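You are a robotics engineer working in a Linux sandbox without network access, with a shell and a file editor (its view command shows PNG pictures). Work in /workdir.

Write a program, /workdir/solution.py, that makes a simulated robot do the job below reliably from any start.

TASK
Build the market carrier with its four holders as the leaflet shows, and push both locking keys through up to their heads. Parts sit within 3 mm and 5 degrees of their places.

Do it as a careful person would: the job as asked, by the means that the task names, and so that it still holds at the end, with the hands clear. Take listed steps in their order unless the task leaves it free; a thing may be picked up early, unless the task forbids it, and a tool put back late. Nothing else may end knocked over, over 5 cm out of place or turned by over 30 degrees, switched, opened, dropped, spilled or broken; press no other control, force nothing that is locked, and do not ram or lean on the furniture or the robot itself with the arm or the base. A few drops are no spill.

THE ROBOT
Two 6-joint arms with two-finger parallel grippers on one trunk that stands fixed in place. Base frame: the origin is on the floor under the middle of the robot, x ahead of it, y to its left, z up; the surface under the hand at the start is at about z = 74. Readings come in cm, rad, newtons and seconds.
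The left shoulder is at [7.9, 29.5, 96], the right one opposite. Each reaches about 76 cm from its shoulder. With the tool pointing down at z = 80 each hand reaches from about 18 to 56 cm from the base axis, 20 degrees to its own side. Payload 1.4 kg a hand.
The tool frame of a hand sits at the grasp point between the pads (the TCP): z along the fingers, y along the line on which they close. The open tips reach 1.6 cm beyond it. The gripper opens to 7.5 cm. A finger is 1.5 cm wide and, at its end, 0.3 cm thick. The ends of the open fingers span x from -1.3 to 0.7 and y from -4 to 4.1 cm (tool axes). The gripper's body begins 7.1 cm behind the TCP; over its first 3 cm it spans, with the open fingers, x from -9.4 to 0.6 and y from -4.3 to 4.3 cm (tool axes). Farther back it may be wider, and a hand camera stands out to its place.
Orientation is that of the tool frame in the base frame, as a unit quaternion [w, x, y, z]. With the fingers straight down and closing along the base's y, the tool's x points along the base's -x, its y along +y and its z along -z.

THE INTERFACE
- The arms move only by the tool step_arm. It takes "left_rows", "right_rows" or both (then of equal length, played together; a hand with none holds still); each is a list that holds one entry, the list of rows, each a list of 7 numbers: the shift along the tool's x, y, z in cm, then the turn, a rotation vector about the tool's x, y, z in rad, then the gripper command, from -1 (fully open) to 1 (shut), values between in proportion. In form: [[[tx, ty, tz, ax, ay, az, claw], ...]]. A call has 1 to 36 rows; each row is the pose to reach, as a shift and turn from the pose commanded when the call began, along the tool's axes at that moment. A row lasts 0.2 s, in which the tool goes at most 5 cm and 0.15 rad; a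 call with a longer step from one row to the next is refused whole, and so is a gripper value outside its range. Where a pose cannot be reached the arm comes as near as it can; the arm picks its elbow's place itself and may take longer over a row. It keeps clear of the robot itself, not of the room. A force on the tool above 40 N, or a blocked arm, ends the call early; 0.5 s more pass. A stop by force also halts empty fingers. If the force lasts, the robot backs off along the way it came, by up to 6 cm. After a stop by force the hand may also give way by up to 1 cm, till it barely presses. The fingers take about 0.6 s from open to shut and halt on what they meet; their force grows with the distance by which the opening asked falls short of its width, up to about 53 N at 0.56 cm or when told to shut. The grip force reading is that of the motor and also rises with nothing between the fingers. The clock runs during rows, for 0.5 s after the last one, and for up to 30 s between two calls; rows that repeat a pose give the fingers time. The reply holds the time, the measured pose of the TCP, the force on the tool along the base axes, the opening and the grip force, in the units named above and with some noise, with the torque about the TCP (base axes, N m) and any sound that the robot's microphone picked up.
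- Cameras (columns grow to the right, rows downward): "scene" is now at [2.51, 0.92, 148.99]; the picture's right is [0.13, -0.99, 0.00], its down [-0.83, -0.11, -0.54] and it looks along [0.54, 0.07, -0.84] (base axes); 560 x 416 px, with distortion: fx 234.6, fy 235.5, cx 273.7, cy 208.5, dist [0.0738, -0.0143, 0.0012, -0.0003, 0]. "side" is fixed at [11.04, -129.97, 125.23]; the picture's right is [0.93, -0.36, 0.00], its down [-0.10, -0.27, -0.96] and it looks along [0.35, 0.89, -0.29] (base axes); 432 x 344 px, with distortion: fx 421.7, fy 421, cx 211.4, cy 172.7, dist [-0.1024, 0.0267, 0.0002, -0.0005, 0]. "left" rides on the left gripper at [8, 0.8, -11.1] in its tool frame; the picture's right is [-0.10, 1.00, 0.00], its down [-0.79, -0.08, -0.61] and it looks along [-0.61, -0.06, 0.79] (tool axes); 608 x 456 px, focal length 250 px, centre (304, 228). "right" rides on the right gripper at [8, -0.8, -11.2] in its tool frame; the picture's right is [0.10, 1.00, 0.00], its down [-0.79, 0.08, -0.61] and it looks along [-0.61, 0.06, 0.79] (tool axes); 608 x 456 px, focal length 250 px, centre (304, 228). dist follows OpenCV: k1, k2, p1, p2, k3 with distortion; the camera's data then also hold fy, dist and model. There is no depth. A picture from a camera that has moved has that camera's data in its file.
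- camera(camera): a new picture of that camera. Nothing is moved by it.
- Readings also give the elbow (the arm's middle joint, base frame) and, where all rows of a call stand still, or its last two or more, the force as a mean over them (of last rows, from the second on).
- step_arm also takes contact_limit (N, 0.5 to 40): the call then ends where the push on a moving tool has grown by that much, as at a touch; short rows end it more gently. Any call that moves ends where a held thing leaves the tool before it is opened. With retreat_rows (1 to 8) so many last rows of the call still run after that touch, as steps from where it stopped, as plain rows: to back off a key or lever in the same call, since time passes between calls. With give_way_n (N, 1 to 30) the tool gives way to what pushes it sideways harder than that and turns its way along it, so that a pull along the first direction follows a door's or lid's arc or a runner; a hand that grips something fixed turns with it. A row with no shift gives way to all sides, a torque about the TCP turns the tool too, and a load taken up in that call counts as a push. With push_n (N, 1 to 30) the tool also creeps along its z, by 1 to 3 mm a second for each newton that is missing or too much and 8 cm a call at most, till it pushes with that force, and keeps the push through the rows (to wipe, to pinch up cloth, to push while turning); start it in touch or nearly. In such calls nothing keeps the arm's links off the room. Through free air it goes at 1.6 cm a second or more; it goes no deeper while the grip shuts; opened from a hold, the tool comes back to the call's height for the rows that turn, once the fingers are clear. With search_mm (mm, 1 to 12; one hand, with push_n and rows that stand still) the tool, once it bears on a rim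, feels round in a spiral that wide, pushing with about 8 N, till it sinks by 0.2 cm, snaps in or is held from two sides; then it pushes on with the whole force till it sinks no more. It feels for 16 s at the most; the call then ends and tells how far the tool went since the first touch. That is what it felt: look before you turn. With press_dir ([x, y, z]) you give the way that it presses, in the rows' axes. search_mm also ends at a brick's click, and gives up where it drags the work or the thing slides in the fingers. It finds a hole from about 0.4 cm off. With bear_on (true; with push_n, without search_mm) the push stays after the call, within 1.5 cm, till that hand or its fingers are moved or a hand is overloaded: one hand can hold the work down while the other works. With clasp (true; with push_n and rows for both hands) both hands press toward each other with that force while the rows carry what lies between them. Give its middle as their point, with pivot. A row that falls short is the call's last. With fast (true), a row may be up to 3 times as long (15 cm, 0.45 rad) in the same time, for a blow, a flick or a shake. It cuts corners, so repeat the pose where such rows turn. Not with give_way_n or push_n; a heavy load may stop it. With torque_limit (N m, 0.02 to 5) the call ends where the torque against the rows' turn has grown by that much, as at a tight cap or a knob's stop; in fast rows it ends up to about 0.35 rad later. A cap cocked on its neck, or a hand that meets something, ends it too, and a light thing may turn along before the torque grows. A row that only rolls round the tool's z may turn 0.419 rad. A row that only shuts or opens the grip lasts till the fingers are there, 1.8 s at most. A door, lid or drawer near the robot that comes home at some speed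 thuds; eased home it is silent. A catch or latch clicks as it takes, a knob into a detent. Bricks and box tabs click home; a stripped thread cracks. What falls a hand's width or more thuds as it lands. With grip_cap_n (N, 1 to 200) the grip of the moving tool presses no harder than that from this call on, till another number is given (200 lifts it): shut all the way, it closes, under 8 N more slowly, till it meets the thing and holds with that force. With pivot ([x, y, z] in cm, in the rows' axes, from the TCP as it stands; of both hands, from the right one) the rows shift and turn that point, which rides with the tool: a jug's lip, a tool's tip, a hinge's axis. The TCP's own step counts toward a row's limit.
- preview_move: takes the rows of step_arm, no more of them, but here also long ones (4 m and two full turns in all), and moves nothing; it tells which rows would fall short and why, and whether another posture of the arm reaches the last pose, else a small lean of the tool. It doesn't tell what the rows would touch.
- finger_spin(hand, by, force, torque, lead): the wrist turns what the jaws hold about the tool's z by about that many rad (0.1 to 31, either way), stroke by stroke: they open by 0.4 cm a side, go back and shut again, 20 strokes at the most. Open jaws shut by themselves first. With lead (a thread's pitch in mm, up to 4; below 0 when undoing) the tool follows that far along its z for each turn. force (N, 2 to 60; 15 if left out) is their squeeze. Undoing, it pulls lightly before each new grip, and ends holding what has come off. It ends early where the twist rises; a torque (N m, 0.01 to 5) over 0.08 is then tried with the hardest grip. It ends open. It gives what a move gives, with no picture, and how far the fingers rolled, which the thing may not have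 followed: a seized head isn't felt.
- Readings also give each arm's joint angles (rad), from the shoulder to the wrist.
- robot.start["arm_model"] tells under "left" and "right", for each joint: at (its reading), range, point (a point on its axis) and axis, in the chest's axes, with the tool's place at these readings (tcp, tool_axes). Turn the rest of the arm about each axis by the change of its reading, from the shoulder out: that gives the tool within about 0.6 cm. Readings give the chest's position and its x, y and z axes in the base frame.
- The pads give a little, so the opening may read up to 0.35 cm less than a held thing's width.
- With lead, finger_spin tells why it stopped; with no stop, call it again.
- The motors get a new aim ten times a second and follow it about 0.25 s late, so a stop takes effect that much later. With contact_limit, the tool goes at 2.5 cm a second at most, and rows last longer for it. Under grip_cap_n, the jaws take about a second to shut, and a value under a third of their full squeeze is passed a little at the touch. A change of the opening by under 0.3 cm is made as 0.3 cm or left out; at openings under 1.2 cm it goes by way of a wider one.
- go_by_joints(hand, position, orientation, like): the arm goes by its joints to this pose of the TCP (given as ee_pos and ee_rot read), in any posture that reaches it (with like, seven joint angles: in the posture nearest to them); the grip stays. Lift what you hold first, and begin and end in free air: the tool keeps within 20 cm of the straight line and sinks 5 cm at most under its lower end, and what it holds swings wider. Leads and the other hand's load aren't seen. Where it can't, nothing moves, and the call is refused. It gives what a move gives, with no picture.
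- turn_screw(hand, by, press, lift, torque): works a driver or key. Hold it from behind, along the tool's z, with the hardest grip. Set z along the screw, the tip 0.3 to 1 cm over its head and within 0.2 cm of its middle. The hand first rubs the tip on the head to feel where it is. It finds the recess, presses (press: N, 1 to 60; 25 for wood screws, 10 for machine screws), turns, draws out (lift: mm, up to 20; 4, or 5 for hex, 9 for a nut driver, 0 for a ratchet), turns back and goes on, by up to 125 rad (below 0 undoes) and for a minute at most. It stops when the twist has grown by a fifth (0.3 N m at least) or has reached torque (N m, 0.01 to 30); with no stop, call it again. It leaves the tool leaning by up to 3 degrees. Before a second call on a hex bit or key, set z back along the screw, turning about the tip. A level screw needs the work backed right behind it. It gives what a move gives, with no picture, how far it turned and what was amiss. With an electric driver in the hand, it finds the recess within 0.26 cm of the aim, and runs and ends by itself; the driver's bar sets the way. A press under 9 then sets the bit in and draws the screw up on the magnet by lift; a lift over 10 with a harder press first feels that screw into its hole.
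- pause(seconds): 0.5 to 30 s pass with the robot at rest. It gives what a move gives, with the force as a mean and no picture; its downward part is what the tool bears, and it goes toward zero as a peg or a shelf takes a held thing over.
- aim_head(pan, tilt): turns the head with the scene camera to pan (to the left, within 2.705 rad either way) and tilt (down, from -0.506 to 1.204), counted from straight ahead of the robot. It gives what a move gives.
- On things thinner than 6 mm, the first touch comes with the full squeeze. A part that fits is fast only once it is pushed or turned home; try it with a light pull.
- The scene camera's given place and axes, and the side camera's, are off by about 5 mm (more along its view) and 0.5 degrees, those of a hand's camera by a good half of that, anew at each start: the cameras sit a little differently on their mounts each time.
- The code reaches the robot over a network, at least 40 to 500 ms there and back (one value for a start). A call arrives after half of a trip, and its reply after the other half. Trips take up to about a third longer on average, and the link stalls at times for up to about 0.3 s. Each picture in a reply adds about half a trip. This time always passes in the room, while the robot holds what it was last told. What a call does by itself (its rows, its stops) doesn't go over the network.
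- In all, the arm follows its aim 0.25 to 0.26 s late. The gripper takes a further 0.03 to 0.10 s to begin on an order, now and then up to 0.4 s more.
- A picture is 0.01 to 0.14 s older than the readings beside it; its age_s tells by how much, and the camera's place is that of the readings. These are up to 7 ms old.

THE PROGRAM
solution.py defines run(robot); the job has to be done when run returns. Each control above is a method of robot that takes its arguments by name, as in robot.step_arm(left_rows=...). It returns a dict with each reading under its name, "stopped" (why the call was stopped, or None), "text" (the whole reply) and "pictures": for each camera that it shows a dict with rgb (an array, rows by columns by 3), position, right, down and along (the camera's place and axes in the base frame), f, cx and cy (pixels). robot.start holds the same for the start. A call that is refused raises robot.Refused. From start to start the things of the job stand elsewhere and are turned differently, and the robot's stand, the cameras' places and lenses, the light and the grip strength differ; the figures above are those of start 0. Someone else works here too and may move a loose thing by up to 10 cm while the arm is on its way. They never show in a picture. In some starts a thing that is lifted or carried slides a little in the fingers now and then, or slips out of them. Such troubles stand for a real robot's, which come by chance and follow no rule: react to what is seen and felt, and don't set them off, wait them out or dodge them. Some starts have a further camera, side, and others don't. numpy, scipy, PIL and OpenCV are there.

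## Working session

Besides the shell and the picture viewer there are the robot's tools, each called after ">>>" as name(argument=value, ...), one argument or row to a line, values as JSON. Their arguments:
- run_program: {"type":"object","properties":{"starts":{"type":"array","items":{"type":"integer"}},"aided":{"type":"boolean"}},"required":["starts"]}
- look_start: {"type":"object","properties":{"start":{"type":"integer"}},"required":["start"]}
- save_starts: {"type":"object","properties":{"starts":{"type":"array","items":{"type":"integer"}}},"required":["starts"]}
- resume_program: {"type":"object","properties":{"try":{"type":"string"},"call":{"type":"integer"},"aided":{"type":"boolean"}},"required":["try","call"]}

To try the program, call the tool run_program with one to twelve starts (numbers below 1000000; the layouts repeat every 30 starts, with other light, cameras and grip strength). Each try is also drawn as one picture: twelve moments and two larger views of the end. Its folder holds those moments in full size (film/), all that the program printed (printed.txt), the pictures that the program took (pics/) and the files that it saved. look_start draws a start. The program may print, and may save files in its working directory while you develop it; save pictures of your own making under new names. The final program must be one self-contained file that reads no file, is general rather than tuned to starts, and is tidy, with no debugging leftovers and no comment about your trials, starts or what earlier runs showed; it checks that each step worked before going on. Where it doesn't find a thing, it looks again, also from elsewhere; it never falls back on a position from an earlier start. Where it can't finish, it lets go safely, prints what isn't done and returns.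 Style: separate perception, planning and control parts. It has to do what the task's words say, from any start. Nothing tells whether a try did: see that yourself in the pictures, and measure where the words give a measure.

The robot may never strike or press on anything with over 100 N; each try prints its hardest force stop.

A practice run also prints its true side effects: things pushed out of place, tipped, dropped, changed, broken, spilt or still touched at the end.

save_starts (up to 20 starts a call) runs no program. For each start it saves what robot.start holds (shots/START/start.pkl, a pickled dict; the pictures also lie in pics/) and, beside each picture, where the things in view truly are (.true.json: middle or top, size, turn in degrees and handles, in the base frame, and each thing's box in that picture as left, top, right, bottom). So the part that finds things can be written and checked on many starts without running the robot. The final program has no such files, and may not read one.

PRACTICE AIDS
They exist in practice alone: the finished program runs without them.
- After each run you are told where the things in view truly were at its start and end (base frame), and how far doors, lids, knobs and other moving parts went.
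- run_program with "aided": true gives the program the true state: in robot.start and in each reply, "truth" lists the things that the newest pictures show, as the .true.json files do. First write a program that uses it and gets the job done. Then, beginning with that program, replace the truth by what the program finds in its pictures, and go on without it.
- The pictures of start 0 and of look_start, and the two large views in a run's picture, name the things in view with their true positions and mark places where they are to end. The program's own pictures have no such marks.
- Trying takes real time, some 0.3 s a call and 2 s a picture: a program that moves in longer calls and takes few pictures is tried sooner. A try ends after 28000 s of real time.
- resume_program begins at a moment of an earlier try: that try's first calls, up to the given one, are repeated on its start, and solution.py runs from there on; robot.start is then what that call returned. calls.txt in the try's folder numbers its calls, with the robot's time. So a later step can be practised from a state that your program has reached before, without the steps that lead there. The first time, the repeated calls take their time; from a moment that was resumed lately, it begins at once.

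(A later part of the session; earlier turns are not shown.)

```bash
cd /workdir && cat src/f0_arm.py src/g0_survey.py
```

```text
# ======================================================================================
# Control: driving the arms
# ======================================================================================

class Trouble(Exception):
    """A move or a step did not work out; the message says which."""


def read_pose(reply, hand):
    w, x, y, z = reply[hand + "_ee_rot"]
    return pose(Rotation.from_quat([x, y, z, w]).as_matrix(), reply[hand + "_ee_pos"])


class Friction:
    """How far each joint comes to rest short of its command, learned from the moves so far."""

    def __init__(self):
        self.weights = 1e-3 * np.array([(5.5, 0, 0), (4, 2, 0), (10, 1, -0.7), (14, 0, 0), (15, 0, 0), (13, 0, 0)])
        self.covariance = np.tile(np.diag(np.array([5e-3, 1e-3, 0.7e-3]) ** 2), (6, 1, 1))

    @staticmethod
    def features(q, way):
        torques = gravity_torques(q)
        return np.stack([way, way * np.abs(torques), torques], -1)

    def lag(self, q, way):
        return (self.features(q, way) * self.weights).sum(-1)

    def learn(self, q, way, lag):
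        features = self.features(q, way) * (np.abs(way) > 0.95)[:, None]
        reach = np.einsum("jab,jb->ja", self.covariance, features)
        gain = reach / ((reach * features).sum(1) + 4.5e-3 ** 2)[:, None]
        self.weights += gain * np.clip(lag - self.lag(q, way), -0.015, 0.015)[:, None]
        self.covariance -= gain[:, :, None] * reach[:, None]


class Arm:
    """One arm. It is commanded in motor angles, which go to the robot as rows of tool poses.

    The joints are springs with friction, so each command leads the posture that it is meant to give.
    """

    STIFFNESS = np.array([80.0, 80.0, 80.0, 20.0, 20.0, 20.0])
    SUBSETS = np.array(list(itertools.product((0.0, 1.0), repeat=6)))

    def __init__(self, rig, hand, reply):
        self.rig, self.hand, self.side = rig, hand, SIDE[hand]
        self.aim = read_pose(reply, hand)
        self.q, self.drive, self.way = joint_angles(self.side, self.aim), np.zeros(6), np.zeros(6)
        self.friction = Friction()
        self.read(reply)
        self.opening, self.was_stopped = self.gap, False

    def read(self, reply):
        self.reading = read_pose(reply, self.hand)
        q = joint_angles(self.side, self.reading)
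        self.drive = np.clip(self.drive + np.where(np.abs(q - self.q) > 0.0015, (q - self.q) / 0.0025, 0), -1, 1)
        self.q, self.gap = q, reply[self.hand + "_finger_gap"]
        self.force = np.array(reply[self.hand + "_contact_force"])
        self.readings = list(reply[self.hand + "_joint angles"])

    @property
    def model(self):
        return self.rig.scene.arms[self.hand]

    @property
    def command(self):
        return joint_angles(self.side, self.aim)

    def tool(self):
        return self.model.tool(self.q, self.drive)

    def jacobian(self, q, point):
        """Shift of a point that rides on the tool, and the tool's turn (rows), for each joint (columns)."""
        return adjoint(shift(*-point)) @ self.model.twists(q)

    def flexure(self, q, point, force):
        """How far the commands have to lead for the tool to exert this force at the point."""
        return self.jacobian(q, point)[:3].T @ force / 100 / self.STIFFNESS

    def load_flexure(self, q):
        load = self.rig.scene.held(self.hand)
        if load is None:
            return np.zeros(6)
        return self.flexure(q, apply(self.model.tool(q) @ load.local, load.shape.middle), UP * load.shape.weight)

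    def lag(self, q, way):
        return self.friction.lag(q, way) + self.load_flexure(q)

    def play(self, postures, **options):
        """Command these motor angles, one to a row."""
        poses = [self.aim]
        for T in link_poses(self.side, np.clip(postures, Q_LOW + 0.01, Q_HIGH - 0.01))[3]:
            distance, angle = separation(poses[-1], T)
            count = int(max(distance / 4.8, angle / 0.145)) + 1
            poses += list(blend(poses[-1], T, np.arange(1, count + 1) / count))
        claw = np.clip(1 - 2 * self.opening / FULL_GAP, -1, 1)
        for first in range(1, len(poses), 36):
            batch = np.array(poses[first:first + 36])
            rows = np.c_[to_vector(inverse(self.aim) @ batch), np.full(len(batch), claw)]
            try:
                reply = self.rig.robot.step_arm(**{self.hand + "_rows": [rows.tolist()]}, **options)
            except self.rig.robot.Refused as refusal:
                raise Trouble(f"a move of the {self.hand} arm was refused: {refusal}") from refusal
            self.aim = batch[-1]
            self.rig.note(reply)
            if reply["stopped"] or any("out of reach" in key for key in reply):
                self.aim, self.way, self.was_stopped = self.reading, np.zeros(6), True
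                raise Trouble(f"the {self.hand} arm " + ("was stopped" if reply["stopped"] else "fell short"))

    def commands(self, postures):
        """Commands that take the joints through these motor angles, and the way that each goes last."""
        rest, way, out = self.q, self.way, []
        surplus = np.clip(self.command - rest - self.lag(rest, way), -0.008, 0.008) * np.abs(way)
        for q in postures:
            step = np.where(np.abs(q - rest) > 0.0012, q - rest, 0)
            surplus = surplus * (step * way >= 0) * np.exp(-np.abs(step) / 0.1)
            rest, way = rest + step, np.where(step, np.sign(step), way)
            out.append(rest + self.lag(rest, way) + surplus)
        return np.array(out), way

    def follow(self, postures, **options):
        """Pass through these motor angles and come to rest."""
        start = self.q
        commands, self.way = self.commands(postures)
        self.play(np.vstack([commands, commands[-1:]]), **options)
        if len(postures) > 3 and self.rig.scene.held(self.hand) is None:
            moving = np.abs(postures[-1] - postures[-3]) > 0.005
            self.friction.learn(self.q, self.way * moving * (travel(start, self.q) > 10), self.command - self.q)

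    def postures(self, tools):
        """Motor angles for a run of tool poses, with the joints' play taken up as they go."""
        q = self.model.solve(tools, self.drive)
        if limit_margin(q).min() < 0:
            raise Trouble(f"a pose is out of the {self.hand} arm's reach")
        steps = np.diff(np.vstack([self.q, q]), axis=0) / 0.0025
        drives = list(itertools.accumulate(steps, lambda drive, step: np.clip(drive + step, -1, 1), initial=self.drive))
        return self.model.solve(tools, np.array(drives[1:]))

    def glide(self, *stops, step=0.6, **options):
        """Take the tool on straight lines through these poses."""
        self.follow(self.postures(lines([self.tool(), *stops], step)), **options)

    def bear(self, tools, points, forces):
        """Take the tool through these poses while it exerts the forces at the points."""
        postures = self.postures(tools)
        commands, self.way = self.commands(postures)
        commands += [self.flexure(*row) for row in zip(postures, points, forces)]
        self.play(np.vstack([commands, commands[-1:]]))

    def settle(self, target, point, tolerance=0.1, lever=3.0, rounds=5):
        """Nudge the joints till the tool is at the target, above all at the point. Returns the miss.

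        A joint that breaks loose jumps a little, so each round moves only those that promise a gain.
        """
        weights = np.array([1, 1, 0.4, lever, lever, lever])
        for done in range(rounds + 1):
            miss = weights * to_vector(shift(*-point) @ target @ inverse(self.tool()) @ shift(*point))
            if np.linalg.norm(miss) < tolerance or done == rounds:
                break
            rows = weights[:, None] * self.jacobian(self.q, point)
            parts = rows * self.SUBSETS[:, None]
            steps = np.linalg.solve(parts.transpose(0, 2, 1) @ parts + 2 * np.eye(6), (miss @ parts)[..., None])[..., 0]
            scatter = self.SUBSETS * 0.002 * np.linalg.norm(rows, axis=0)
            best = np.argmin(((miss - steps @ rows.T) ** 2).sum(1) + (scatter ** 2).sum(1))
            if best == 0:
                break
            step = steps[best]
            back = (step * self.way <= 0) & (self.SUBSETS[best] > 0)
            self.way = np.where(back, np.sign(step), self.way)
            goal = np.where(back, self.q + self.lag(self.q, self.way), self.command)
            self.play([goal + step - self.model.errors[ArmModel.PLAY] * back * (self.way - self.drive)] * 2)
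        return np.linalg.norm(miss)

    def relax(self):
        """Stay as it is, without bearing on anything."""
        self.way = np.zeros(6)
        self.play([self.q + self.lag(self.q, self.way)] * 2)

    def renew_aim(self):
        """A stop leaves the robot's commanded pose unknown; set it outright. The hand has to be in free air."""
        x, y, z, w = Rotation.from_matrix(self.reading[:3, :3]).as_quat()
        with contextlib.suppress(self.rig.robot.Refused):
            aim, like = self.reading, self.readings
            self.rig.note(self.rig.robot.go_by_joints(hand=self.hand, position=aim[:3, 3].tolist(), orientation=[w, x, y, z], like=like))
            self.aim, self.way, self.was_stopped = aim, np.zeros(6), False

    def set_opening(self, opening, **options):
        self.opening = opening
        self.play([self.command] * 4, **options)


class Rig:
    """The robot, and what its cameras have told about the scene."""

    def __init__(self, robot):
        self.robot = robot
        start = robot.start
        self.arms = {hand: Arm(self, hand, start) for hand in SIDE}
        self.lenses = {hand: Picture(hand, start["pictures"][hand], None) for hand in SIDE}
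        seats = {hand: inverse(arm.reading) @ self.lenses[hand].given for hand, arm in self.arms.items()}
        self.scene = Scene(seats, self.postures())

    def postures(self):
        return {hand: (arm.q, arm.drive, arm.gap) for hand, arm in self.arms.items()}

    def note(self, reply=None):
        for arm in self.arms.values():
            if reply is not None:
                arm.read(reply)
        self.scene.moved(self.postures())

    def photo(self, camera):
        return Picture(camera, self.robot.camera(camera=camera)["pictures"][camera], self.postures())
# ======================================================================================
# The job: moving about and getting to know the table
# ======================================================================================

class Explorer:
    """Moves the arms through free air and looks at things."""

    def __init__(self, robot):
        self.rig = Rig(robot)
        self.scene, self.arms = self.rig.scene, self.rig.arms
        self.planner = Planner(self.scene, self.rig.lenses)
        self.stock = Stock(self.scene)
        self.floor = self.stock.floor
        self.excused = []

    def go(self, hand, q, short=0.0):
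        """Take the arm on a clear path to these motor angles, or till so short of them."""
        arm = self.arms[hand]
        space = self.planner.space(hand, max(arm.gap, arm.opening))
        for margin in (2.2, 1.2, 0.6) if space.gaps(q, with_load=False)[0] > -0.5 else ():
            path = find_path(space, arm.q, q, self.planner.rng, margin)
            if path is not None:
                return arm.follow(timed(space, path, short))
        self.planner.shunned[hand].append(arm.model.tool(q))
        raise Trouble(f"no clear path for the {hand} arm")

    def park(self, hand):
        arm = self.arms[hand]
        if travel(arm.q, PARKED) > 5:
            self.go(hand, PARKED)
        if arm.was_stopped:
            arm.renew_aim()

    def park_both(self):
        """Either arm may stand in the other's way."""
        with contextlib.suppress(Trouble):
            self.park("left")
        self.park("right")
        self.park("left")

    def look(self, camera):
        picture = self.rig.photo(camera)
        self.scene.observe(picture)
        return picture

    def look_from(self, hand, target, side, distance, around=10.0):
        """A picture of the target from about that side, or None where the camera can't get there."""
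        for scatter in (0.15, 0.4):
            for q in self.planner.viewpoints(hand, np.asarray(target, float), side, distance, scatter, around=around)[:2]:
                with contextlib.suppress(Trouble):
                    self.go(hand, q)
                    return self.look(hand)
        return None

    def find_floor(self):
        for hand, arm in self.arms.items():
            arm.follow(np.linspace(arm.q, arm.q - (0, 0.4, 0, 0, 0, 0), 9)[1:])
            arm.opening = 0
        self.park_both()
        for pan, tilt in ((0, 0.95), (0.15, 0.85), (-0.15, 1.05)):
            self.rig.note(self.rig.robot.aim_head(pan=pan, tilt=tilt))
            picture = self.rig.photo("scene")
            if self.stock.find_floor(picture):
                return picture
        raise Trouble("the carrier floor is nowhere to be seen")

    def tour(self):
        """Pictures from high above: of the floor from several sides, then of the table's ends."""
        middle, pictures = self.scene.pose(self.floor)[:3, 3], []
        for hand, side in SIDE.items():
            for offset, way, distance in [((0, 0), (-0.2, 0.3), 42), ((-5, 0), (-0.7, 0), 42), ((-10, 8), (0.2, 0.3), 40),
                                          ((-12, 32), (0.3, -0.3), 42), ((2, 36), (-0.6, -0.4), 44),
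                                          ((12, 38), (-0.3, -0.1), 40), ((-4, 42), (-0.1, -0.4), 42), ((-16, 38), (0, 0), 40)]:
                target = middle + (offset[0], side * offset[1], 0)
                pictures.append(self.look_from(hand, target, (way[0], side * way[1], 1), distance, 14))
            self.park(hand)
        return [picture for picture in pictures if picture is not None]

    def survey(self):
        pictures = [self.find_floor(), *self.tour()]
        self.scene.review(pictures)
        self.stock.find_furniture(pictures)
        self.stock.take(pictures)
        self.planner.room = surroundings(self.stock.table) + [(self.stock.leaflet @ T, half) for T, half in LEAFLET.boxes]
        self.planner.unexplored = []

    def views(self, target, distance):
        """Pictures of a place from three sides, by a free hand if one is near enough."""
        hand = "left" if target[1] > 0 else "right"
        if self.scene.held(hand) is not None and abs(target[1]) < 22:
            hand = OTHER[hand]
        self.park(OTHER[hand])
        pictures = [self.look_from(hand, target, side, distance) for side in ((-0.4, 0, 1), (0.1, 0.5, 1), (0.1, -0.5, 1))]
        return [picture for picture in pictures if picture is not None]

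    def confirm(self, thing):
        """Whether new pictures bear out where a thing seems to have been found."""
        pictures = self.views(apply(self.scene.pose(thing), thing.shape.middle), 30)
        shares = [p.fits[thing].share if thing in p.fits else 0.3 for p in pictures if thing in (*p.fits, *p.misses)]
        return not shares or np.mean(shares) > 0.6

    def search(self, places, boxes):
        """Look at one place after the other till no part is missing; they may stand anywhere in the boxes."""
        overview, self.stock.rejected = self.look("scene"), []
        with self.planner.supposing(boxes):
            for x, y in places:
                missing = self.stock.missing()
                pictures = [overview, *self.views((x, y, TABLE_TOP), 36)] if missing else []
                for _ in range(3 if missing else 0):
                    self.stock.search(pictures)
                    false = [t for t in missing if t.known and t.parent is None and not self.confirm(t)]
                    for thing in false:
                        self.stock.reject(thing)
                    if not false:
                        break
                    missing = false

    def search_table(self, near=None):
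        """Search all of the table for what is missing, first near this place or near things of its kind."""
        missing = self.stock.missing()
        if missing:
            if near is None:
                near = np.mean([self.scene.pose(t)[:2, 3] for t in self.scene.known(missing[0].shape) or [self.floor]], 0)
            places = [self.stock.table + (x, y) for y in (42, 21, 0, -21, -42) for x in (-24, -6, 12)]
            self.search(sorted(places, key=lambda place: np.linalg.norm(place - near)),
                        [span(14, 110, -70, 70, 60, TABLE_TOP + max(t.shape.high[2] for t in missing))])
        if self.stock.missing():
            raise Trouble(f"a {self.stock.missing()[0].name} can't be found")

    def find_base(self, base):
        """Look for the floor or the rack, which take along what is on them. Returns a picture of it."""
        hand = next(hand for hand in SIDE if self.scene.held(hand) is None)
        for camera in ("scene", *SIDE):
            self.scene.loosen(base, lying(4.0, 0.2))
            if base in self.look(camera).fits:
                break
        self.park_both()
        self.scene.loosen(base, lying(0.5, 0.03))
        picture = self.look_from(hand, self.scene.pose(base)[:3, 3], (-0.4, 0, 1), 38) or self.look("scene")
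        if base not in picture.fits:
            base.missed = 1
            raise Trouble(f"the {base.name} can't be found")
        return picture

    def find_again(self, *things):
        """Look for things that are not where they were."""
        lost = []
        for thing in things:
            thing.missed = 0
            if thing.shape in (FLOOR, RACK):
                self.find_base(thing)
            elif thing.parent is not self.stock.rack or thing in self.find_base(thing.parent).misses:
                lost.append(thing)
        places = [apply(self.scene.pose(thing), thing.shape.middle)[:2] for thing in lost]
        boxes = [span(x - 15, x + 15, y - 15, y + 15, 60, TABLE_TOP + thing.shape.high[2]) for thing, (x, y) in zip(lost, places)]
        for thing in lost:
            thing.local = None
        if lost:
            self.search(places, boxes)
            self.search_table(places[0])

    def heed(self, *pictures):
        """Find the things on the table that these pictures miss. Returns whether the arms had to look for any."""
        lost = {t: self.scene.pose(t) for t in self.scene.known() if t.parent is None and t not in self.excused
                and any(t in p.misses for p in pictures) and not any(t in p.fits for p in pictures)}
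        self.find_again(*lost)
        self.excused += [t for t, T in lost.items() if mismatch(t.shape, self.scene.pose(t), T) < 0.7]
        return bool(lost)
```

```bash
cd /workdir && cat src/g1_handling.py src/g2_fitting.py 
```

```text
# ======================================================================================
# The job: taking parts and setting them down
# ======================================================================================

IN_HAND = np.array([0.15, 0.03, 0.15, 0.02, 0.03, 0.02])
STAND_OFF = 12.0


class Handler(Explorer):
    """Handles one thing at a time; hold tells how, for as long as it is in a hand."""

    hold = None

    def tool_for(self, thing, T):
        return T @ inverse(thing.local)

    def fingers_hold(self, hold):
        return abs(self.arms[hold.hand].gap - hold.width + 0.13) < 0.45

    def watch(self, hold, *others):
        """Look at a held thing, which may have slid in the fingers; with these other cameras too."""
        thing = hold.thing
        for spreads in (SLIP, 25 * SLIP):
            if not self.fingers_hold(hold):
                raise Trouble(f"the {thing.name} has left the fingers")
            self.scene.loosen(thing, spreads, self.scene.pads(hold.hand))
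            pictures = [self.look(camera) for camera in (hold.hand, *others)]
            if any(thing in p.fits for p in pictures) or not any(thing in p.misses for p in pictures):
                return pictures
        raise Trouble(f"the {thing.name} can't be seen in the fingers")

    def reach(self, hold):
        """Bring the open hand round the thing by sight."""
        thing, hand, arm = hold.thing, hold.hand, self.arms[hold.hand]

        def target(away=EYE):
            return away @ hold.tool(self.scene.pose(thing))

        self.park_both()
        if self.heed(self.look("scene")):
            raise Trouble("a thing was not where it had been")
        arm.opening = hold.gap
        for short in (STAND_OFF, 0.0):
            self.go(hand, arm.model.solve(target(hold.coming)), short)
            if thing.parent is None:
                self.scene.loosen(thing, lying(0.2, 0.2 / thing.shape.radius))
            pictures = self.look(hand), self.look("scene")
            if self.heed(*pictures):
                raise Trouble("a thing was not where it had been")
            if thing in pictures[0].misses and (thing.missed or not short):
                self.find_again(thing)
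                raise Trouble(f"the {thing.name} was not where it had been")
        for away, rounds in ((hold.coming, 3), (EYE, 2)):
            arm.glide(target(away))
            arm.settle(target(away), apply(target(away), PAD_MIDDLE), 0.15, rounds=rounds)

    def draw_off(self, hold, gap, way=None):
        """Open the fingers and take them clear of the thing."""
        arm = self.arms[hold.hand]
        arm.set_opening(gap)
        arm.glide((hold.coming if way is None else way) @ arm.tool())

    def grip(self, hold):
        self.reach(hold)
        self.arms[hold.hand].set_opening(0)
        if not self.fingers_hold(hold):
            self.draw_off(hold, hold.gap)
            self.scene.loosen(hold.thing, lying(0.5, 0.5 / hold.thing.shape.radius))
            raise Trouble(f"the fingers missed the {hold.thing.name}")

    def pick(self, hold):
        thing, arm = hold.thing, self.arms[hold.hand]
        by_its_hole = thing.shape is KEY and thing.parent is self.floor
        self.grip(hold)
        self.scene.put(thing, hold.hand, arm.tool() @ inverse(hold.grasp), IN_HAND, self.scene.pads(hold.hand))
        self.hold = hold
        if by_its_hole:
            arm.glide(self.tool_for(thing, self.scene.pose(thing) @ shift(-3)), step=0.3)
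        arm.glide(shift(z=LIFT) @ arm.tool())
        self.watch(hold)

    def carry(self, hold, target):
        """Bring the held thing to the pose that target() gives. Returns False where it had to look for something instead."""
        for short in (STAND_OFF, 0.0):
            self.go(hold.hand, self.arms[hold.hand].model.solve(self.tool_for(hold.thing, target())), short)
            if self.heed(*self.watch(hold, "scene")):
                self.park(OTHER[hold.hand])
                return False
        return True

    def let_go(self, hold, parent, T, spreads):
        """Leave the held thing, which stays at about T."""
        thing, gap = hold.thing, opening(hold.width, LEAVING_PLAY)
        way = self.planner.retreat(hold.hand, thing, self.scene.pose(thing), inverse(thing.local), gap)
        self.arms[hold.hand].relax()
        self.scene.put(thing, parent, T, spreads, T)
        self.hold = None
        self.draw_off(hold, gap, way)

    def set_down(self, hold, spot):
        thing, arm = hold.thing, self.arms[hold.hand]
        if not self.carry(hold, lambda: shift(z=LIFT) @ spot):
            raise Trouble("a thing was not where it had been")
        above = self.tool_for(thing, shift(z=0.5) @ spot)
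        arm.glide(above)
        arm.settle(above, spot[:3, 3], 0.1, thing.shape.radius, 3)
        arm.glide(shift(z=-0.7) @ above, step=0.3)
        self.let_go(hold, None, spot, np.full(6, 0.02) + lying(0.2, 0.03))
        if thing in self.look(hold.hand).misses:
            self.find_again(thing)

    def slide_floor(self, goal):
        """Pinch the floor between a socket and its edge, and draw it over the table."""
        floor, here = self.floor, self.scene.pose(self.floor)
        costs = {hand: self.planner.rate(hand, floor, blend(here, goal, np.linspace(0, 1, 4)), TAKING_PLAY)[None] for hand in SIDE}
        hold = self.planner.hold(floor, costs, [goal])
        if hold is None:
            raise Trouble("no way to draw the carrier floor nearer")
        self.grip(hold)
        arm, way = self.arms[hold.hand], goal @ inverse(here)
        start = arm.tool()
        tools = lines([start, way @ start], 0.5)
        try:
            arm.bear(tools, tools[:, :3, 3], np.outer(np.minimum(np.arange(len(tools)), 3), unit(way[:3, 3])))
        finally:
            arm.relax()
            self.scene.put(floor, None, FLOOR.at_rest(arm.tool() @ inverse(start) @ self.scene.pose(floor), TABLE_TOP), lying(0.3, 0.03))
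            self.draw_off(hold, hold.gap)
        if floor not in self.look(hold.hand).fits:
            self.find_again(floor)
# ======================================================================================
# The job: fitting a part into its seat
# ======================================================================================

SEATED = np.array([0.04, 0.04, 0.03, 0.008, 0.008, 0.008])


class Fitter(Handler):
    seats = ()

    def planned_pose(self, seat):
        return self.scene.pose(self.floor) @ seat.place

    def seat_pose(self, seat):
        """The seat as it has swayed with its bearers."""
        T, sways = self.planned_pose(seat), []
        for bearer in seat.bearers:
            planned = self.planned_pose(bearer)
            point = np.clip(apply(inverse(planned), T[:3, 3]), bearer.shape.low, bearer.shape.high)
            sways.append(apply(self.scene.pose(bearer.thing), point) - apply(planned, point))
        return shift(*np.mean(sways, 0)) @ T if sways else T

    def expect_sway(self):
        """The handle yields to the lightest touch, and stands up again by itself."""
        for seat in self.seats:
            if seat.thing and seat.shape in SWAY:
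                T = self.planned_pose(seat) @ shift(*-seat.inward * seat.short)
                self.scene.put(seat.thing, self.floor, T, SWAY[seat.shape], T)

    def offset(self, thing, seat):
        return inverse(self.seat_pose(seat)) @ self.scene.pose(thing)

    def short_of(self, thing, seat, goal=EYE):
        """How far the thing's outermost corner is short of a pose in its seat; infinite where it is beside that."""
        offset, corners = self.offset(thing, seat), cuboid(*np.c_[thing.shape.low, thing.shape.high][:2], [0])
        if np.linalg.norm(np.cross(offset[:3, 3] - goal[:3, 3], seat.inward)) > 0.5:
            return np.inf
        return ((apply(goal, corners) - apply(offset, corners)) @ seat.inward).max()

    def astray(self, seat):
        """Whether the seat's part is shifted or turned by more than its play there allows."""
        offset = inverse(self.planned_pose(seat)) @ self.scene.pose(seat.thing)
        off = np.linalg.norm(apply(offset, seat.shape.middle) - seat.shape.middle)
        return off > (0.27 if seat.shape in SWAY else 0.36) or separation(EYE, offset)[1] > 0.075

    def post_lookout(self, hold, T):
        """Bring the free hand's camera to where it sees the held thing at T. Returns the camera that now does."""
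        hand = OTHER[hold.hand]
        self.arms[hand].opening = 0
        for q in self.planner.lookouts(hold, T)[:3]:
            with contextlib.suppress(Trouble):
                self.go(hand, q)
                return hand
        return "scene"

    def line_up(self, hold, seat, stop, lookout):
        """Bring the held thing to the start of its way in, by sight."""
        thing, arm = hold.thing, self.arms[hold.hand]
        arm.glide(self.tool_for(thing, self.seat_pose(seat) @ stop.pose))
        for _ in range(3):
            self.watch(hold, lookout)
            goal, before = self.seat_pose(seat) @ stop.pose, arm.q
            arm.settle(self.tool_for(thing, goal), apply(goal, stop.point), lever=seat.lever)
            if travel(before, arm.q) < 1.0:
                break

    def work_in(self, hold, seat, stops, lookout):
        """Take the held thing along the stops. Returns whether it got to the last."""
        poses, forces, points = sampled(stops)
        T = self.seat_pose(seat)
        self.arms[hold.hand].bear(self.tool_for(hold.thing, T @ poses), [apply(T @ P, p) for P, p in zip(poses, points)],
                                  forces @ T[:3, :3].T)
        self.scene.loosen(self.floor, lying(0.05, 0.004))
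        self.scene.loosen(hold.thing, SLIP, self.scene.pads(hold.hand))
        self.expect_sway()
        self.watch(hold, lookout)
        return self.short_of(hold.thing, seat, stops[-1].pose) < stops[-1].slack

    def wiggle(self, hold, seat, lookout):
        """Press the thing in while a sideways push goes round and round, ever stronger."""
        here = self.offset(hold.thing, seat)
        stops = [Stop(here)]
        for angle in np.arange(16) * np.pi / 3:
            aside = np.array([np.cos(angle), np.sin(angle), 0]) * min(1.0, 0.4 + angle / 12)
            stops.append(Stop(shift(*0.25 * aside - 0.1 * UP) @ blend(here, shift(z=here[2, 3]), 0.7), 2.5 * aside - 3 * UP))
        return self.work_in(hold, seat, stops + [Stop(EYE, -5 * UP, slack=HOME_SLACK)], lookout)

    def go_in(self, hold, seat, way, lookout):
        self.line_up(hold, seat, way[0], lookout)
        checks = [0] + [i for i, stop in enumerate(way) if stop.slack]
        if all(self.work_in(hold, seat, way[first:last + 1], lookout) for first, last in zip(checks, checks[1:])):
            return True
        return not seat.bearers and any(self.wiggle(hold, seat, lookout) for _ in range(2))

    def draw_out(self, hold, seat):
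        """Take the held thing straight back till it is clear of the seat, however that has swayed."""
        thing, arm, T = hold.thing, self.arms[hold.hand], self.planned_pose(seat)
        arm.relax()
        inward, here = T[:3, :3] @ seat.inward, self.scene.pose(thing)
        way = (here[:3, 3] - T[:3, 3]) @ inward + seat.depth + (1.7 if seat.shape is KEY else 1.2)
        arm.glide(self.tool_for(thing, shift(*-inward * way) @ here), step=0.3)
        self.expect_sway()

    def leave_in(self, hold, seat, lookout):
        """Set the handle upright if it has swayed, let go, and see that the thing has stayed."""
        thing, arm = hold.thing, self.arms[hold.hand]
        short = max(self.short_of(thing, seat), 0) if seat.shape is KEY else 0.0
        T = self.planned_pose(seat) @ shift(*-seat.inward * short)
        if seat.bearers:
            arm.relax()
            arm.glide(shift(*(T - self.scene.pose(thing))[:2, 3]) @ arm.tool(), step=0.2)
        self.let_go(hold, self.floor, T, SEATED)
        seat.thing, seat.short = thing, short
        self.expect_sway()
        self.check(seat, [self.look(camera) for camera in (hold.hand, lookout)])

    def check(self, seat, pictures):
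        """Empty the seat again unless the pictures show its part in it."""
        thing = seat.thing
        seen = any(thing in p.fits for p in pictures)
        short = self.short_of(thing, seat) if seen or not any(thing in p.misses for p in pictures) else np.inf
        if short > (seat.depth - 0.13 if seat.shape is KEY else 0.3):
            seat.thing, seat.short = None, 0.0
            if not seen:
                self.find_again(thing)
            raise Trouble(f"the {thing.name} has not stayed in its seat")
        if seat.shape is KEY:
            seat.short = max(short, 0)

    def insert(self, hold, seat):
        thing, arm = hold.thing, self.arms[hold.hand]
        if not any(self.carry(hold, lambda: self.seat_pose(seat) @ seat.approach) for _ in range(4)):
            raise Trouble("things keep going astray")
        lookout = self.post_lookout(hold, self.seat_pose(seat) @ seat.mouth)
        self.watch(hold, lookout)
        ways = self.planner.ranked_ways(hold, seat, self.seat_pose(seat))
        for way in itertools.islice(itertools.cycle(ways), 12 if seat.bearers else 6):
            try:
                done = self.go_in(hold, seat, way, lookout)
            except Trouble:
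                self.draw_out(hold, seat)
                raise
            if done:
                return self.leave_in(hold, seat, lookout)
            self.draw_out(hold, seat)
        arm.glide(self.tool_for(thing, self.seat_pose(seat) @ seat.approach))
        raise Trouble(f"the {thing.name} won't go into its seat")

    def squeeze_home(self, seat):
        """Press a started key home between two fingers, one on its head and one behind the tenon."""
        gap, T = opening(SQUEEZE_WIDTH + seat.short, TAKING_PLAY), self.seat_pose(seat)
        hold = self.planner.squeeze(seat.thing, T @ shift(-seat.short / 2), gap)
        self.reach(hold)
        arm = self.arms[hold.hand]
        start = arm.tool()
        try:
            for share in (0.4, 0.7, 1.0):
                arm.opening = gap + share * (SQUEEZE_WIDTH - 0.5 - gap)
                arm.glide(shift(*T[:3, 0] * share * seat.short / 2) @ start, step=0.15)
            arm.set_opening(0)
            seat.short = np.clip(arm.gap + 0.15 - SQUEEZE_WIDTH, 0, seat.short)
        finally:
            self.draw_off(hold, opening(max(arm.gap, SQUEEZE_WIDTH), TAKING_PLAY))
            self.expect_sway()
        self.check(seat, [self.look(hold.hand)])
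```

```bash
cd /workdir && cat src/g3_job.py dev.py tr.sh w.sh
```

```text
# ======================================================================================
# The job: the whole carrier
# ======================================================================================

class Builder(Fitter):
    """Works through the leaflet. Destination is where the floor is yet to be slid to."""

    destination = None

    def loose(self, shape=None):
        """The parts that are still to be fitted."""
        fitted = [seat.thing for seat in self.seats]
        return [t for t in self.scene.known(shape) if t not in fitted and t.shape not in (FLOOR, RACK)]

    def on_table(self):
        return [t for t in self.loose() if t.parent is None]

    def giving(self, thing, seat, T):
        return {hand: self.planner.giving(hand, thing, seat, T) for hand in SIDE}

    def move_aside(self, thing, harmless=lambda: True):
        """Put a thing out of the carrier's way, ready for its seat. Returns whether that could be done."""
        floor = self.scene.pose(self.floor) if self.destination is None else self.destination
        seat = next(seat for seat in self.seats if seat.shape is thing.shape and seat.thing is None)
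        with self.planner.supposing(without=self.loose()):
            give = {hand: np.minimum(costs, 6) for hand, costs in self.giving(thing, seat, floor @ seat.place).items()}
        reserved = self.planner.track(self.floor, floor) + moved_boxes(floor, CARRIER_BULK)
        plan = self.planner.by_way_of_table(thing, give, reserved, harmless)
        if plan:
            self.pick(plan[0])
            self.set_down(*plan)
        return plan is not None

    def blockers(self, place, works, wanted):
        """A few things near the place whose absence lets works() come true, none of them needless."""
        def works_without(things):
            with self.planner.supposing(without=things):
                return works()

        things = sorted((t for t in self.on_table() if t not in wanted),
                        key=lambda t: np.linalg.norm((self.scene.pose(t)[:3, 3] - place)[:2]) - t.shape.high[2])[:7]
        if not works_without(things):
            return []
        for thing in things[::-1]:
            rest = [t for t in things if t is not thing]
            things = rest if works_without(rest) else things
        return things

    def make_room(self, place, works, wanted=()):
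        """Move one of the things that keep works() from being true. Returns whether that could be done."""
        things = self.blockers(place, works, wanted)

        def harmless():
            with self.planner.supposing(without=things):
                return works()

        return (any(self.move_aside(thing, harmless) for thing in things)
                or (len(wanted) < 2 and any(self.free(thing, wanted) for thing in things)))

    def free(self, thing, others=()):
        """Move one of the things that keep the hands from this one."""
        return self.make_room(self.scene.pose(thing)[:3, 3], lambda: self.planner.can_take(thing), [thing, *others])

    def draw_in(self):
        """One step toward having the floor within reach. Returns whether nothing more can be done for that."""
        for goal in self.planner.workplaces(self.floor):
            self.destination = goal
            in_way = self.planner.touched_by(self.planner.track(self.floor, goal), self.on_table(), 1.5)
            if not in_way:
                self.slide_floor(goal)
                break
            thing = max(in_way, key=lambda t: t.shape.radius)
            if self.move_aside(thing) or self.free(thing):
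                return False
        self.destination = None
        return True

    def set_out(self):
        """One step toward having the last parts where the carrier won't hem them in. Returns whether they are."""
        with self.planner.supposing(moved_boxes(self.scene.pose(self.floor), CARRIER_BULK), self.loose()):
            hemmed = [t for t in self.on_table() if t.shape in (UPRIGHT, BAR, KEY) and not self.planner.can_take(t)]
        return not any(self.move_aside(thing) for thing in hemmed)

    def fill(self, seat):
        """One step toward having the seat filled. Returns whether it is."""
        uppermost = all(s.thing is None or s.shape is seat.shape for s in self.seats[self.seats.index(seat):])
        if seat.thing is not None and uppermost and seat.shape not in SWAY and self.astray(seat):
            seat.thing = None
            raise Trouble(f"a {NAMES[seat.shape]} stands askew")
        if seat.thing is not None:
            if seat.short > HOME_SLACK / 2:
                self.squeeze_home(seat)
            return seat.short < HOME_SLACK
        planner, T, things = self.planner, self.seat_pose(seat), self.loose(seat.shape)
        things = [t for t in things if t.parent is self.floor] or things
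        give = self.giving(things[0], seat, T)
        hold = min(filter(None, (planner.direct(thing, T @ seat.last, give) for thing in things)), key=lambda h: h.cost, default=None)
        if hold is not None:
            try:
                self.pick(hold)
                self.insert(hold, seat)
            except Trouble:
                planner.shunned[hold.hand].append(self.arms[hold.hand].tool())
                raise
            return False
        if min(costs.min() for costs in give.values()) == np.inf:
            if self.make_room(T[:3, 3], lambda: min(costs.min() for costs in self.giving(things[0], seat, T).values()) < np.inf):
                return False
            raise Trouble(f"the {things[0].name}'s seat is out of reach")
        for thing in things:
            plan = planner.by_way_of_table(thing, give)
            if plan:
                self.pick(plan[0])
                self.set_down(*plan)
                return False
        if any(self.free(thing) for thing in things):
            return False
        raise Trouble(f"no way to take a {things[0].name}")

    def fill_all(self, seats):
        """One step on the first of these seats that isn't filled. Returns whether all are."""
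        return all(self.fill(seat) for seat in seats)

    def recover(self):
        """After a mishap: free the hands, and find what is not where it was."""
        hold = self.hold
        if hold is not None and self.fingers_hold(hold) and hold.thing not in self.look(hold.hand).misses:
            self.park(OTHER[hold.hand])
            self.set_down(hold, self.planner.resting_place(hold))
        elif hold is not None:
            self.scene.put(hold.thing, None, hold.thing.shape.at_rest(self.scene.pose(hold.thing), TABLE_TOP), lying(3, 1))
            self.hold = None
            self.find_again(hold.thing)
        self.park_both()
        self.look("scene")
        self.find_again(*(thing for thing in (self.floor, self.stock.rack, *self.loose()) if thing.missed))
        self.search_table()

    def persist(self, step, *arguments):
        """Repeat a step till it tells that it is done, recovering from each mishap."""
        mishaps, trouble, self.excused = 0, None, []
        for _ in range(25):
            try:
                if trouble:
                    self.recover()
                trouble = None
                if step(*arguments):
                    return
            except Trouble as error:
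                print("Mishap:", error)
                mishaps, trouble = mishaps + 1, error
                if mishaps > 8:
                    raise
        raise Trouble("the work makes no headway")

    def misplaced(self):
        """Look the carrier over. Returns the seats whose parts are not in place."""
        self.expect_sway()
        top = apply(self.scene.pose(self.floor), (0, 0, 15))
        for hand, side in SIDE.items():
            self.park_both()
            for way in ((-0.8, 0.3 * side, 0.7), (-0.1, 0.5 * side, 1)):
                self.look_from(hand, top, way, 28)
        return [seat for seat in self.seats if self.astray(seat) or seat.thing.missed]

    def straighten(self, seat):
        """Take hold of the bar and set the handle upright."""
        bar, here = seat.thing, self.scene.pose(seat.thing)
        costs = {hand: (self.planner.rate(hand, bar, [here], TAKING_PLAY) + grasps(BAR).costs)[None] for hand in SIDE}
        hold = self.planner.hold(bar, costs, [])
        if hold is None:
            raise Trouble("no way to take hold of the handle")
        self.grip(hold)
        arm = self.arms[hold.hand]
        goal = hold.tool(self.planned_pose(seat))
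        arm.glide(goal, step=0.2)
        arm.settle(goal, goal[:3, 3])
        self.draw_off(hold, hold.gap)

    def finish(self):
        """One step toward having every part in place. Returns whether all are."""
        wrong = self.misplaced()
        for seat in wrong:
            if seat.shape is BAR:
                self.straighten(seat)
            elif seat.shape is KEY:
                self.check(seat, [])
                self.fill(seat)
            else:
                continue
            return False
        for seat in wrong:
            print(f"Not in place: a {NAMES[seat.shape]}")
        return True

    def build(self):
        self.survey()
        self.search_table()
        self.seats = leaflet_seats(np.sign(self.scene.pose(self.floor)[0, 1]))
        self.persist(self.draw_in)
        self.persist(self.set_out)
        for count in range(len(self.seats)):
            self.persist(self.fill_all, self.seats[:count + 1])
        self.persist(self.finish)

    def stand_clear(self):
        """Put down what is held, and take both hands away."""
        with contextlib.suppress(Trouble):
            if self.hold is not None and self.fingers_hold(self.hold):
                self.set_down(self.hold, self.planner.resting_place(self.hold))
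        with contextlib.suppress(Trouble):
            self.park_both()


def run(robot):
    builder = Builder(robot)
    try:
        builder.build()
    except Trouble as trouble:
        left = [NAMES[seat.shape] for seat in builder.seats if seat.thing is None or seat.short > HOME_SLACK]
        print(f"Not finished: {trouble}. Still to be fitted: {', '.join(left) if builder.seats else 'all parts'}.")
    builder.stand_clear()
import pickle,time,traceback,os,base64,zlib
np.set_printoptions(suppress=True,linewidth=200,precision=2)
LOG=[]; NP=[0]; CUR={}
class Spy:
    def __init__(s,r): s.r=r; s.start=r.start; s.Refused=r.Refused; s.truth=r.start.get('truth'); s.t=0; s.n=0
    def __getattr__(s,k):
        def f(**kw):
            rep=getattr(s.r,k)(**kw); s.n+=1
            if rep.get('truth'): s.truth=rep['truth']
            s.t=rep.get('t',s.t)
            if k in('step_arm','go_by_joints'):
                extra={a:b for a,b in rep.items() if not a.startswith(('left_','right_','chest','head')) and 'allow a turn' not in a and 'stops so far' not in a and a not in('t','text','pictures','truth','stopped')}
                if extra or rep['stopped']: say('    !',s.n,rep['stopped'],extra)
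            return rep
        return f
def say(*a):
    with open('trace.txt','a') as f: print(*a,file=f)
def overlay(sc,pic,name):
    s=2; im=cv2.resize(pic.rgb[:,:,::-1],None,fx=s,fy=s,interpolation=cv2.INTER_CUBIC); im=np.uint8(255*(im/255)**.75); scr=sc.screens(pic)
    for t in sc.known():
        si=sc.sight(pic,t,scr)
        for u in si.traced(EYE)[0]: cv2.circle(im,tuple(np.int32(((u+.5)*s-.5)*16)),14,(0,255,0) if t in pic.fits else (255,0,255),-1,cv2.LINE_AA,4)
    cv2.imwrite(name,im,[cv2.IMWRITE_JPEG_QUALITY,80])
def hook(cls,name,before=None,after=None):
    f=getattr(cls,name)
    def g(s,*a,**k):
        if before: before(s,*a,**k)
        r=f(s,*a,**k)
        if after: after(s,r,*a,**k)
        return r
    setattr(cls,name,g)
def fmt(T):
    v=to_vector(T); return '[%.1f %.1f %.1f|%.1f %.1f %.1f]'%(*v[:3]*10,*np.degrees(v[3:]))
def state(x,tag,force=False):
    if 'seat' not in CUR: return say('    %s #%d'%(tag,x.rig.robot.n))
    h,seat=CUR['hold'],CUR['seat']; arm=x.arms[h.hand]
    if not h.thing.known: return
    say('    %s #%d'%(tag,x.rig.robot.n),fmt(x.offset(h.thing,seat)),'sway%s'%((x.seat_pose(seat)-x.planned_pose(seat))[:3,3]@x.planned_pose(seat)[:3,:3]*10).round(1) if seat.bearers else '','F%s'%arm.force.round() if force else '')
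def a_look(x,pic,cam):
    if x.planner.unexplored: return
    NP[0]+=1
    if cam!='scene' or pic.misses: overlay(x.scene,pic,'o%03d.jpg'%NP[0])
    pass; th=x.scene.held('left') or x.scene.held('right') or (CUR['hold'].thing if 'hold' in CUR else None)
    g=lambda t:'%d/%d'%(pic.fits[t].hits,pic.fits[t].count) if t in pic.fits else 'MISS' if t in pic.misses else '-'
    state(x,'o%d%s %s fl %s'%(NP[0],cam[0],g(th) if th else '',g(x.floor))+''.join(' !'+t.name.split()[-1][:3]+'*'*int(t.missed) for t in pic.misses))
def b_reach(x,hold):
    CUR.pop('seat',None); CUR['hold']=hold; T=hold.tool(x.scene.pose(hold.thing))
    say('REACH #%d t%.0f'%(x.rig.robot.n,x.rig.robot.t),hold.thing.name,T[:3,3].round(1),hold.hand,'c%.2f w%.1f'%(hold.cost,hold.width),apply(hold.grasp,PAD_MIDDLE).round(1),'z',T[:3,2].round(1))
def a_reach(x,r,hold): say('    at',fmt(shift(*-PAD_MIDDLE)@inverse(hold.tool(x.scene.pose(hold.thing)))@x.arms[hold.hand].tool()@shift(*PAD_MIDDLE)))
def a_pick(x,r,hold): say('    held',fmt(inverse(shift(*PAD_MIDDLE))@hold.thing.local@hold.grasp@shift(*PAD_MIDDLE)),'gap',x.arms[hold.hand].gap)
def b_insert(x,hold,seat): CUR.update(hold=hold,seat=seat,tries=0); say('  INSERT',seat.place[:3,3].round(1),'z',(x.seat_pose(seat)@hold.grasp)[:3,2].round(1))
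def truth_of(x,thing):
    m=apply(x.scene.pose(thing),thing.shape.middle); c=[t for t in x.rig.robot.truth or [] if np.linalg.norm(m-t['centre'])<2.5 and t['name'].split()[-1]==thing.name.split()[-1]]
    return (c[0]['centre'],c[0]['yaw'],c[0]['tilt'],c[0]['foot_top_z']) if c else ()
def a_insert(x,r,hold,seat): say('  DONE',hold.thing.name,'tries',CUR['tries'],'short %.2f'%seat.short,*truth_of(x,hold.thing)); CUR.pop('seat')
def b_go_in(x,*a): CUR['tries']+=1; say('   try',CUR['tries'])
def a_play(arm,r,*a,**k): LOG.append((arm.rig.robot.n,arm.hand,arm.command,arm.q,arm.way,arm.force,arm.gap,getattr(arm.rig.scene.held(arm.hand),'name',None)))
def snap(x):
    sc=x.scene; ix=lambda t:t if t is None or t in SIDE else sc.things.index(t)
    return dict(arms={h:dict({k:v for k,v in vars(a).items() if k not in('rig','friction')},fr=vars(a.friction)) for h,a in x.arms.items()},
        models={h:(m.nominal_seat,m.errors) for h,m in sc.arms.items()},head=sc.head,cov=sc.covariance,things=[(ix(t.parent),t.local) for t in sc.things],
        table=x.stock.table,leaflet=x.stock.leaflet,seats=[(ix(s.thing),s.short) for s in x.seats],n=x.rig.robot.n)
def save(x):
    if x.hold is None and x.seats and x.rig.robot.n!=CUR.get('saved'): CUR['saved']=x.rig.robot.n; pickle.dump(snap(x),open('s%04d.pkl'%x.rig.robot.n,'wb'))
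def restore(robot,d):
    spy=Spy(robot); spy.start=dict(robot.start,pictures={h:robot.camera(camera=h)['pictures'][h] for h in SIDE}); spy.n=d['n']+2
    if 'left_ee_pos' not in spy.start: spy.start.update({k:v for k,v in robot.pause(seconds=.5).items() if k!='pictures'}); spy.n+=1
    x=Builder(spy); sc=x.scene; th=lambda i:i if i is None or i in SIDE else sc.things[i]
    for h,a in x.arms.items():
        v=dict(d['arms'][h]); vars(a.friction).update(v.pop('fr')); vars(a).update(v); sc.arms[h].nominal_seat,sc.arms[h].errors=d['models'][h]
    sc.head,sc.covariance,sc.postures=d['head'],d['cov'],x.rig.postures()
    for t,(p,l) in zip(sc.things,d['things']): t.parent,t.local=th(p),l
    x.stock.table,x.stock.leaflet=d['table'],d['leaflet']; sc.furniture=[(LEAFLET,d['leaflet'],.3)]
    x.planner.room=surroundings(d['table'])+moved_boxes(d['leaflet'],LEAFLET.boxes); x.planner.unexplored=[]
    x.seats=leaflet_seats(np.sign(sc.pose(x.floor)[0,1]))
    for s,(t,short) in zip(x.seats,d['seats']): s.thing,s.short=th(t),short
    return x
hook(Explorer,'look',after=a_look); hook(Handler,'reach',b_reach,a_reach); hook(Handler,'pick',after=a_pick); hook(Fitter,'insert',b_insert,a_insert); hook(Fitter,'go_in',b_go_in)
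hook(Fitter,'work_in',lambda x,*a:state(x,'start'),lambda x,r,*a:state(x,'worked %s'%r,True)); hook(Arm,'play',after=a_play)
hook(Handler,'set_down',lambda x,h,s:say('  SET',s[:3,3].round(1),'up%.0f'%s[2,2])); hook(Handler,'slide_floor',lambda x,g:say('SLIDE',g[:3,3].round(1)))
hook(Fitter,'squeeze_home',lambda x,s:say('SQUEEZE short %.2f'%s.short),lambda x,r,s:say('  DONE squeeze short %.2f'%s.short,'gaps',[round(l[6],2) for l in LOG[-6:]],*truth_of(x,s.thing)))
hook(Explorer,'find_again',lambda x,*ts:[say('FIND #%d'%x.rig.robot.n,t.name,x.scene.pose(t)[:3,3].round(1)) for t in ts],lambda x,r,*ts:[say('  FOUND',x.scene.pose(t)[:3,3].round(1),'up%.1f'%x.scene.pose(t)[2,2]) for t in ts])
hook(Explorer,'confirm',after=lambda x,r,t:say('  CONFIRM',t.name,x.scene.pose(t)[:3,3].round(1),'up%.1f'%x.scene.pose(t)[2,2],r))
def a_survey(x,r):
    out=[]
    for t in x.rig.robot.start.get('truth') or []:
        d=min([np.linalg.norm(apply(x.scene.pose(k),k.shape.middle)-t['centre']) for k in x.scene.known() if k.name.split()[-1]==t['name'].split()[-1]]+[99])
        if d>.8: out.append('%s %.1f'%(t['name'],d))
    say('SURVEY #%d missing'%x.rig.robot.n,[t.name for t in x.stock.missing()],'off',out,'least seen',sorted((t.seen,t.name[-5:]) for t in x.scene.known())[:2])
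hook(Explorer,'survey',after=a_survey)
hook(Builder,'recover',lambda x:(CUR.pop('seat',None),say('RECOVER #%d'%x.rig.robot.n)))
hook(Builder,'misplaced',after=lambda x,r:say('FINAL',[NAMES[s.shape] for s in r],*[NAMES[s.shape].split()[-1][:3]+fmt(inverse(x.planned_pose(s))@x.scene.pose(s.thing)) for s in x.seats[12:]]))
for m in ('fill','draw_in','finish'): hook(Builder,m,lambda x,*a:save(x))
_print=print
def print(*a,**k):
    _print(*a,**k)
    if not k: say('>>',*a)
_run=run
def run(robot):
    spy=Spy(robot)
    try: _run(spy)
    finally: pickle.dump(LOG,open('log.pkl','wb')); print('calls',spy.n,'t',spy.t)
#!/bin/sh
# short trace of a run folder
grep -E "REACH|DONE|>>|! |FIND|FOUND|CONFIRM|SURVEY|SLIDE|SQUEEZE|FINAL|SET|RECOVER" runs/$1/trace.txt | sed -E 's/ short 0.00.*//; s/ +/ /g; s/\[ /[/g; s/ z \[.*//; s/ gaps .*//; s/seat block/blk/; s/locking key/key/; s/ divider//; s/REACH //; s/ t[0-9]+ / /' | awk '/^ DONE/{printf " ok%s", $NF; next} /^ SET/{printf "%s",$0; next} {printf "\n%s",$0}' | cut -c1-${2:-170}; echo
#!/bin/sh
# start/worked lines of one kind of part
awk -v k="$2" '/^REACH/{on=($0~k)} on&&/REACH|INSERT|start|worked|DONE/' runs/$1/trace.txt | sed -E 's/ +/ /g; s/\[ /[/g; s/ #[0-9]+//; s/worked /w /; s/ short.*//' | awk '/^ start/{printf "\n%s",$0;next} /^REACH/{printf "\n%s",$0;next} {printf "%s",$0}' | cut -c1-200; echo
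```

```bash
cd /workdir && sleep 240; cat p4a.txt p4b.txt
```

```text
0 [59. -3.] MOVE bar [42. -5.] > [ 33. -37.] up1 r w3.4 c1.2; MOVE key [ 36. -15.] > [32. 46.] up1 l w1.6 c1.7; MOVE key [35.  4.] > [36. 43.] up1 l w1.9 c0.9; SLIDE [47. -6.] r0.4; blor1.6; blol1.8; blol1.8; blol1.8; divr1.3; divr0.7; divr0.7; divr0.9; holl0.9; holl0.6; holl0.6; MOVE holder [73. 37.] > [35. 18.] up1 l w0.7 c1.4; holl0.5; uprr1.1; uprr1.1; barr2.3; keyl1.6; sql0.7; MOVE key [32. 46.] > [33. 17.] up1 l w1.6 c1.8; keyr1.5; sqr0.6; carr1.4
3 [52.  1.] MOVE bar [37.  3.] > [ 28. -38.] up1 r w3.4 c1.4; SLIDE [45. -0.] l0.3; blol1.8; blol1.7; blol1.6; MOVE holder [45. 41.] > [32. 33.] up1 l w0.7 c0.5; blol1.7; divr1.7; divr0.9; divr0.9; divr1.0; holl0.7; holl0.6; holl0.6; holl0.6; uprr1.3; uprr1.0; barr2.7; MOVE key [28. 17.] > [33. 44.] up1 l w1.6 c1.1; keyl1.4; sql0.6; MOVE key [ 29. -19.] > [ 35. -49.] up1 r w1.9 c1.0; keyr1.5; sqr0.6; carr1.2
12 [45.  6.] blol1.8; blol1.5; blol1.3; blol2.3; divl1.1; divr0.8; divr0.7; divr1.1; holl0.6; holl0.5; holl0.5; holl0.7; uprr1.5; uprr1.0; barl2.6; keyl1.6; sql0.6; MOVE key [ 22. -12.] > [ 37. -38.] up1 r w1.9 c1.2; keyr1.8; sqr0.7; carl0.9
20 [56.  7.] MOVE bar [40.  7.] > [ 45. -46.] up1 r w3.4 c1.5; MOVE key [35. 11.] > [44. 42.] up1 l w1.9 c0.9; SLIDE [45.  4.] l0.4; blol1.7; blol1.5; blol1.6; MOVE holder [66. 29.] > [36. 41.] up1 l w0.7 c0.9; blol2.4; divr1.5; divr0.7; divr0.7; divr1.0; holl0.6; holl0.5; holl0.5; MOVE holder [66. 49.] > [53. 32.] up1 l w0.7 c0.7; holl0.5; uprr1.4; uprr1.2; barr1.8; keyl1.4; sql0.6; keyr1.9; sqr0.7; carr1.1
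2 [41.  8.] MOVE key [19. 14.] > [ 23. -40.] up1 r w1.6 c5.7 tw; blol1.8; blol1.7; blol2.5; MOVE holder [48. 42.] > [24. 43.] up1 l w0.7 c0.6; blol2.2; divr1.0; divr0.8; divr0.7; divr1.2; holl0.6; holl0.5; holl0.5; holl0.5; uprr1.9; uprr1.0; barl1.9; MOVE key [ 23. -40.] > [24.  3.] up1 r w1.6 c1.3; keyl1.9; sql0.6; MOVE key [19. 22.] > [38. 39.] up1 l w1.9 c5.0 tw; keyl1.6; sqr0.7; carl0.9
9 [52.  8.] MOVE bar [36.  6.] > [ 40. -46.] up1 r w3.4 c1.6; SLIDE [45.  6.] l0.3; blol1.7; blol1.5; blol1.6; blol1.9; divr4.8; divr0.8; divr0.7; divr1.0; holl0.6; holl0.5; holl0.5; holl0.6; uprl1.4; uprr1.0; barr2.1; MOVE key [29.  3.] > [37. 34.] up1 l w1.9 c1.1; keyl1.5; sql0.6; keyl2.6; sqr0.7; carr1.3
14 [56. -4.] MOVE bar [41. -4.] > [ 45. -49.] up1 r w3.4 c1.4; MOVE key [ 35. -10.] > [44. 42.] up1 l w1.9 c0.9; SLIDE [45. -2.] r0.4; blol1.8; blol1.7; blol1.6; MOVE holder [52. 19.] > [35. 20.] up1 l w0.7 c0.5; MOVE block [67. 17.] > [34. 33.] up1 l w5.3 c5.2 tw; blol1.0; divr0.9; divr0.7; divr0.7; divr1.0; holr0.6; holl0.7; holl0.8; MOVE holder [77. 41.] > [53. 22.] up1 l w0.7 c6.0 tw; holl0.5; uprl1.3; uprr1.2; barr1.7; keyl1.4; sql0.6; MOVE key [ 33. -29.] > [ 32. -49.] up1 r w1.6 c1.1; keyr1.5; sqr0.6; carr1.6
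26 [46.  3.] blol1.8; blol1.9; MOVE block [34. 31.] > [24. 37.] up1 l w4.4 c4.9 tw; blol1.5; MOVE holder [35. 53.] > [50. 47.] up1 l w0.7 c0.5; blol1.9; divr1.1; divr0.8; divr0.7; divr1.1; holl0.7; holl0.5; holl0.5; holl0.8; uprr1.5; uprr0.9; barl2.8; keyl1.3; sql0.6; keyr1.8; sqr0.7; carr1.2
```

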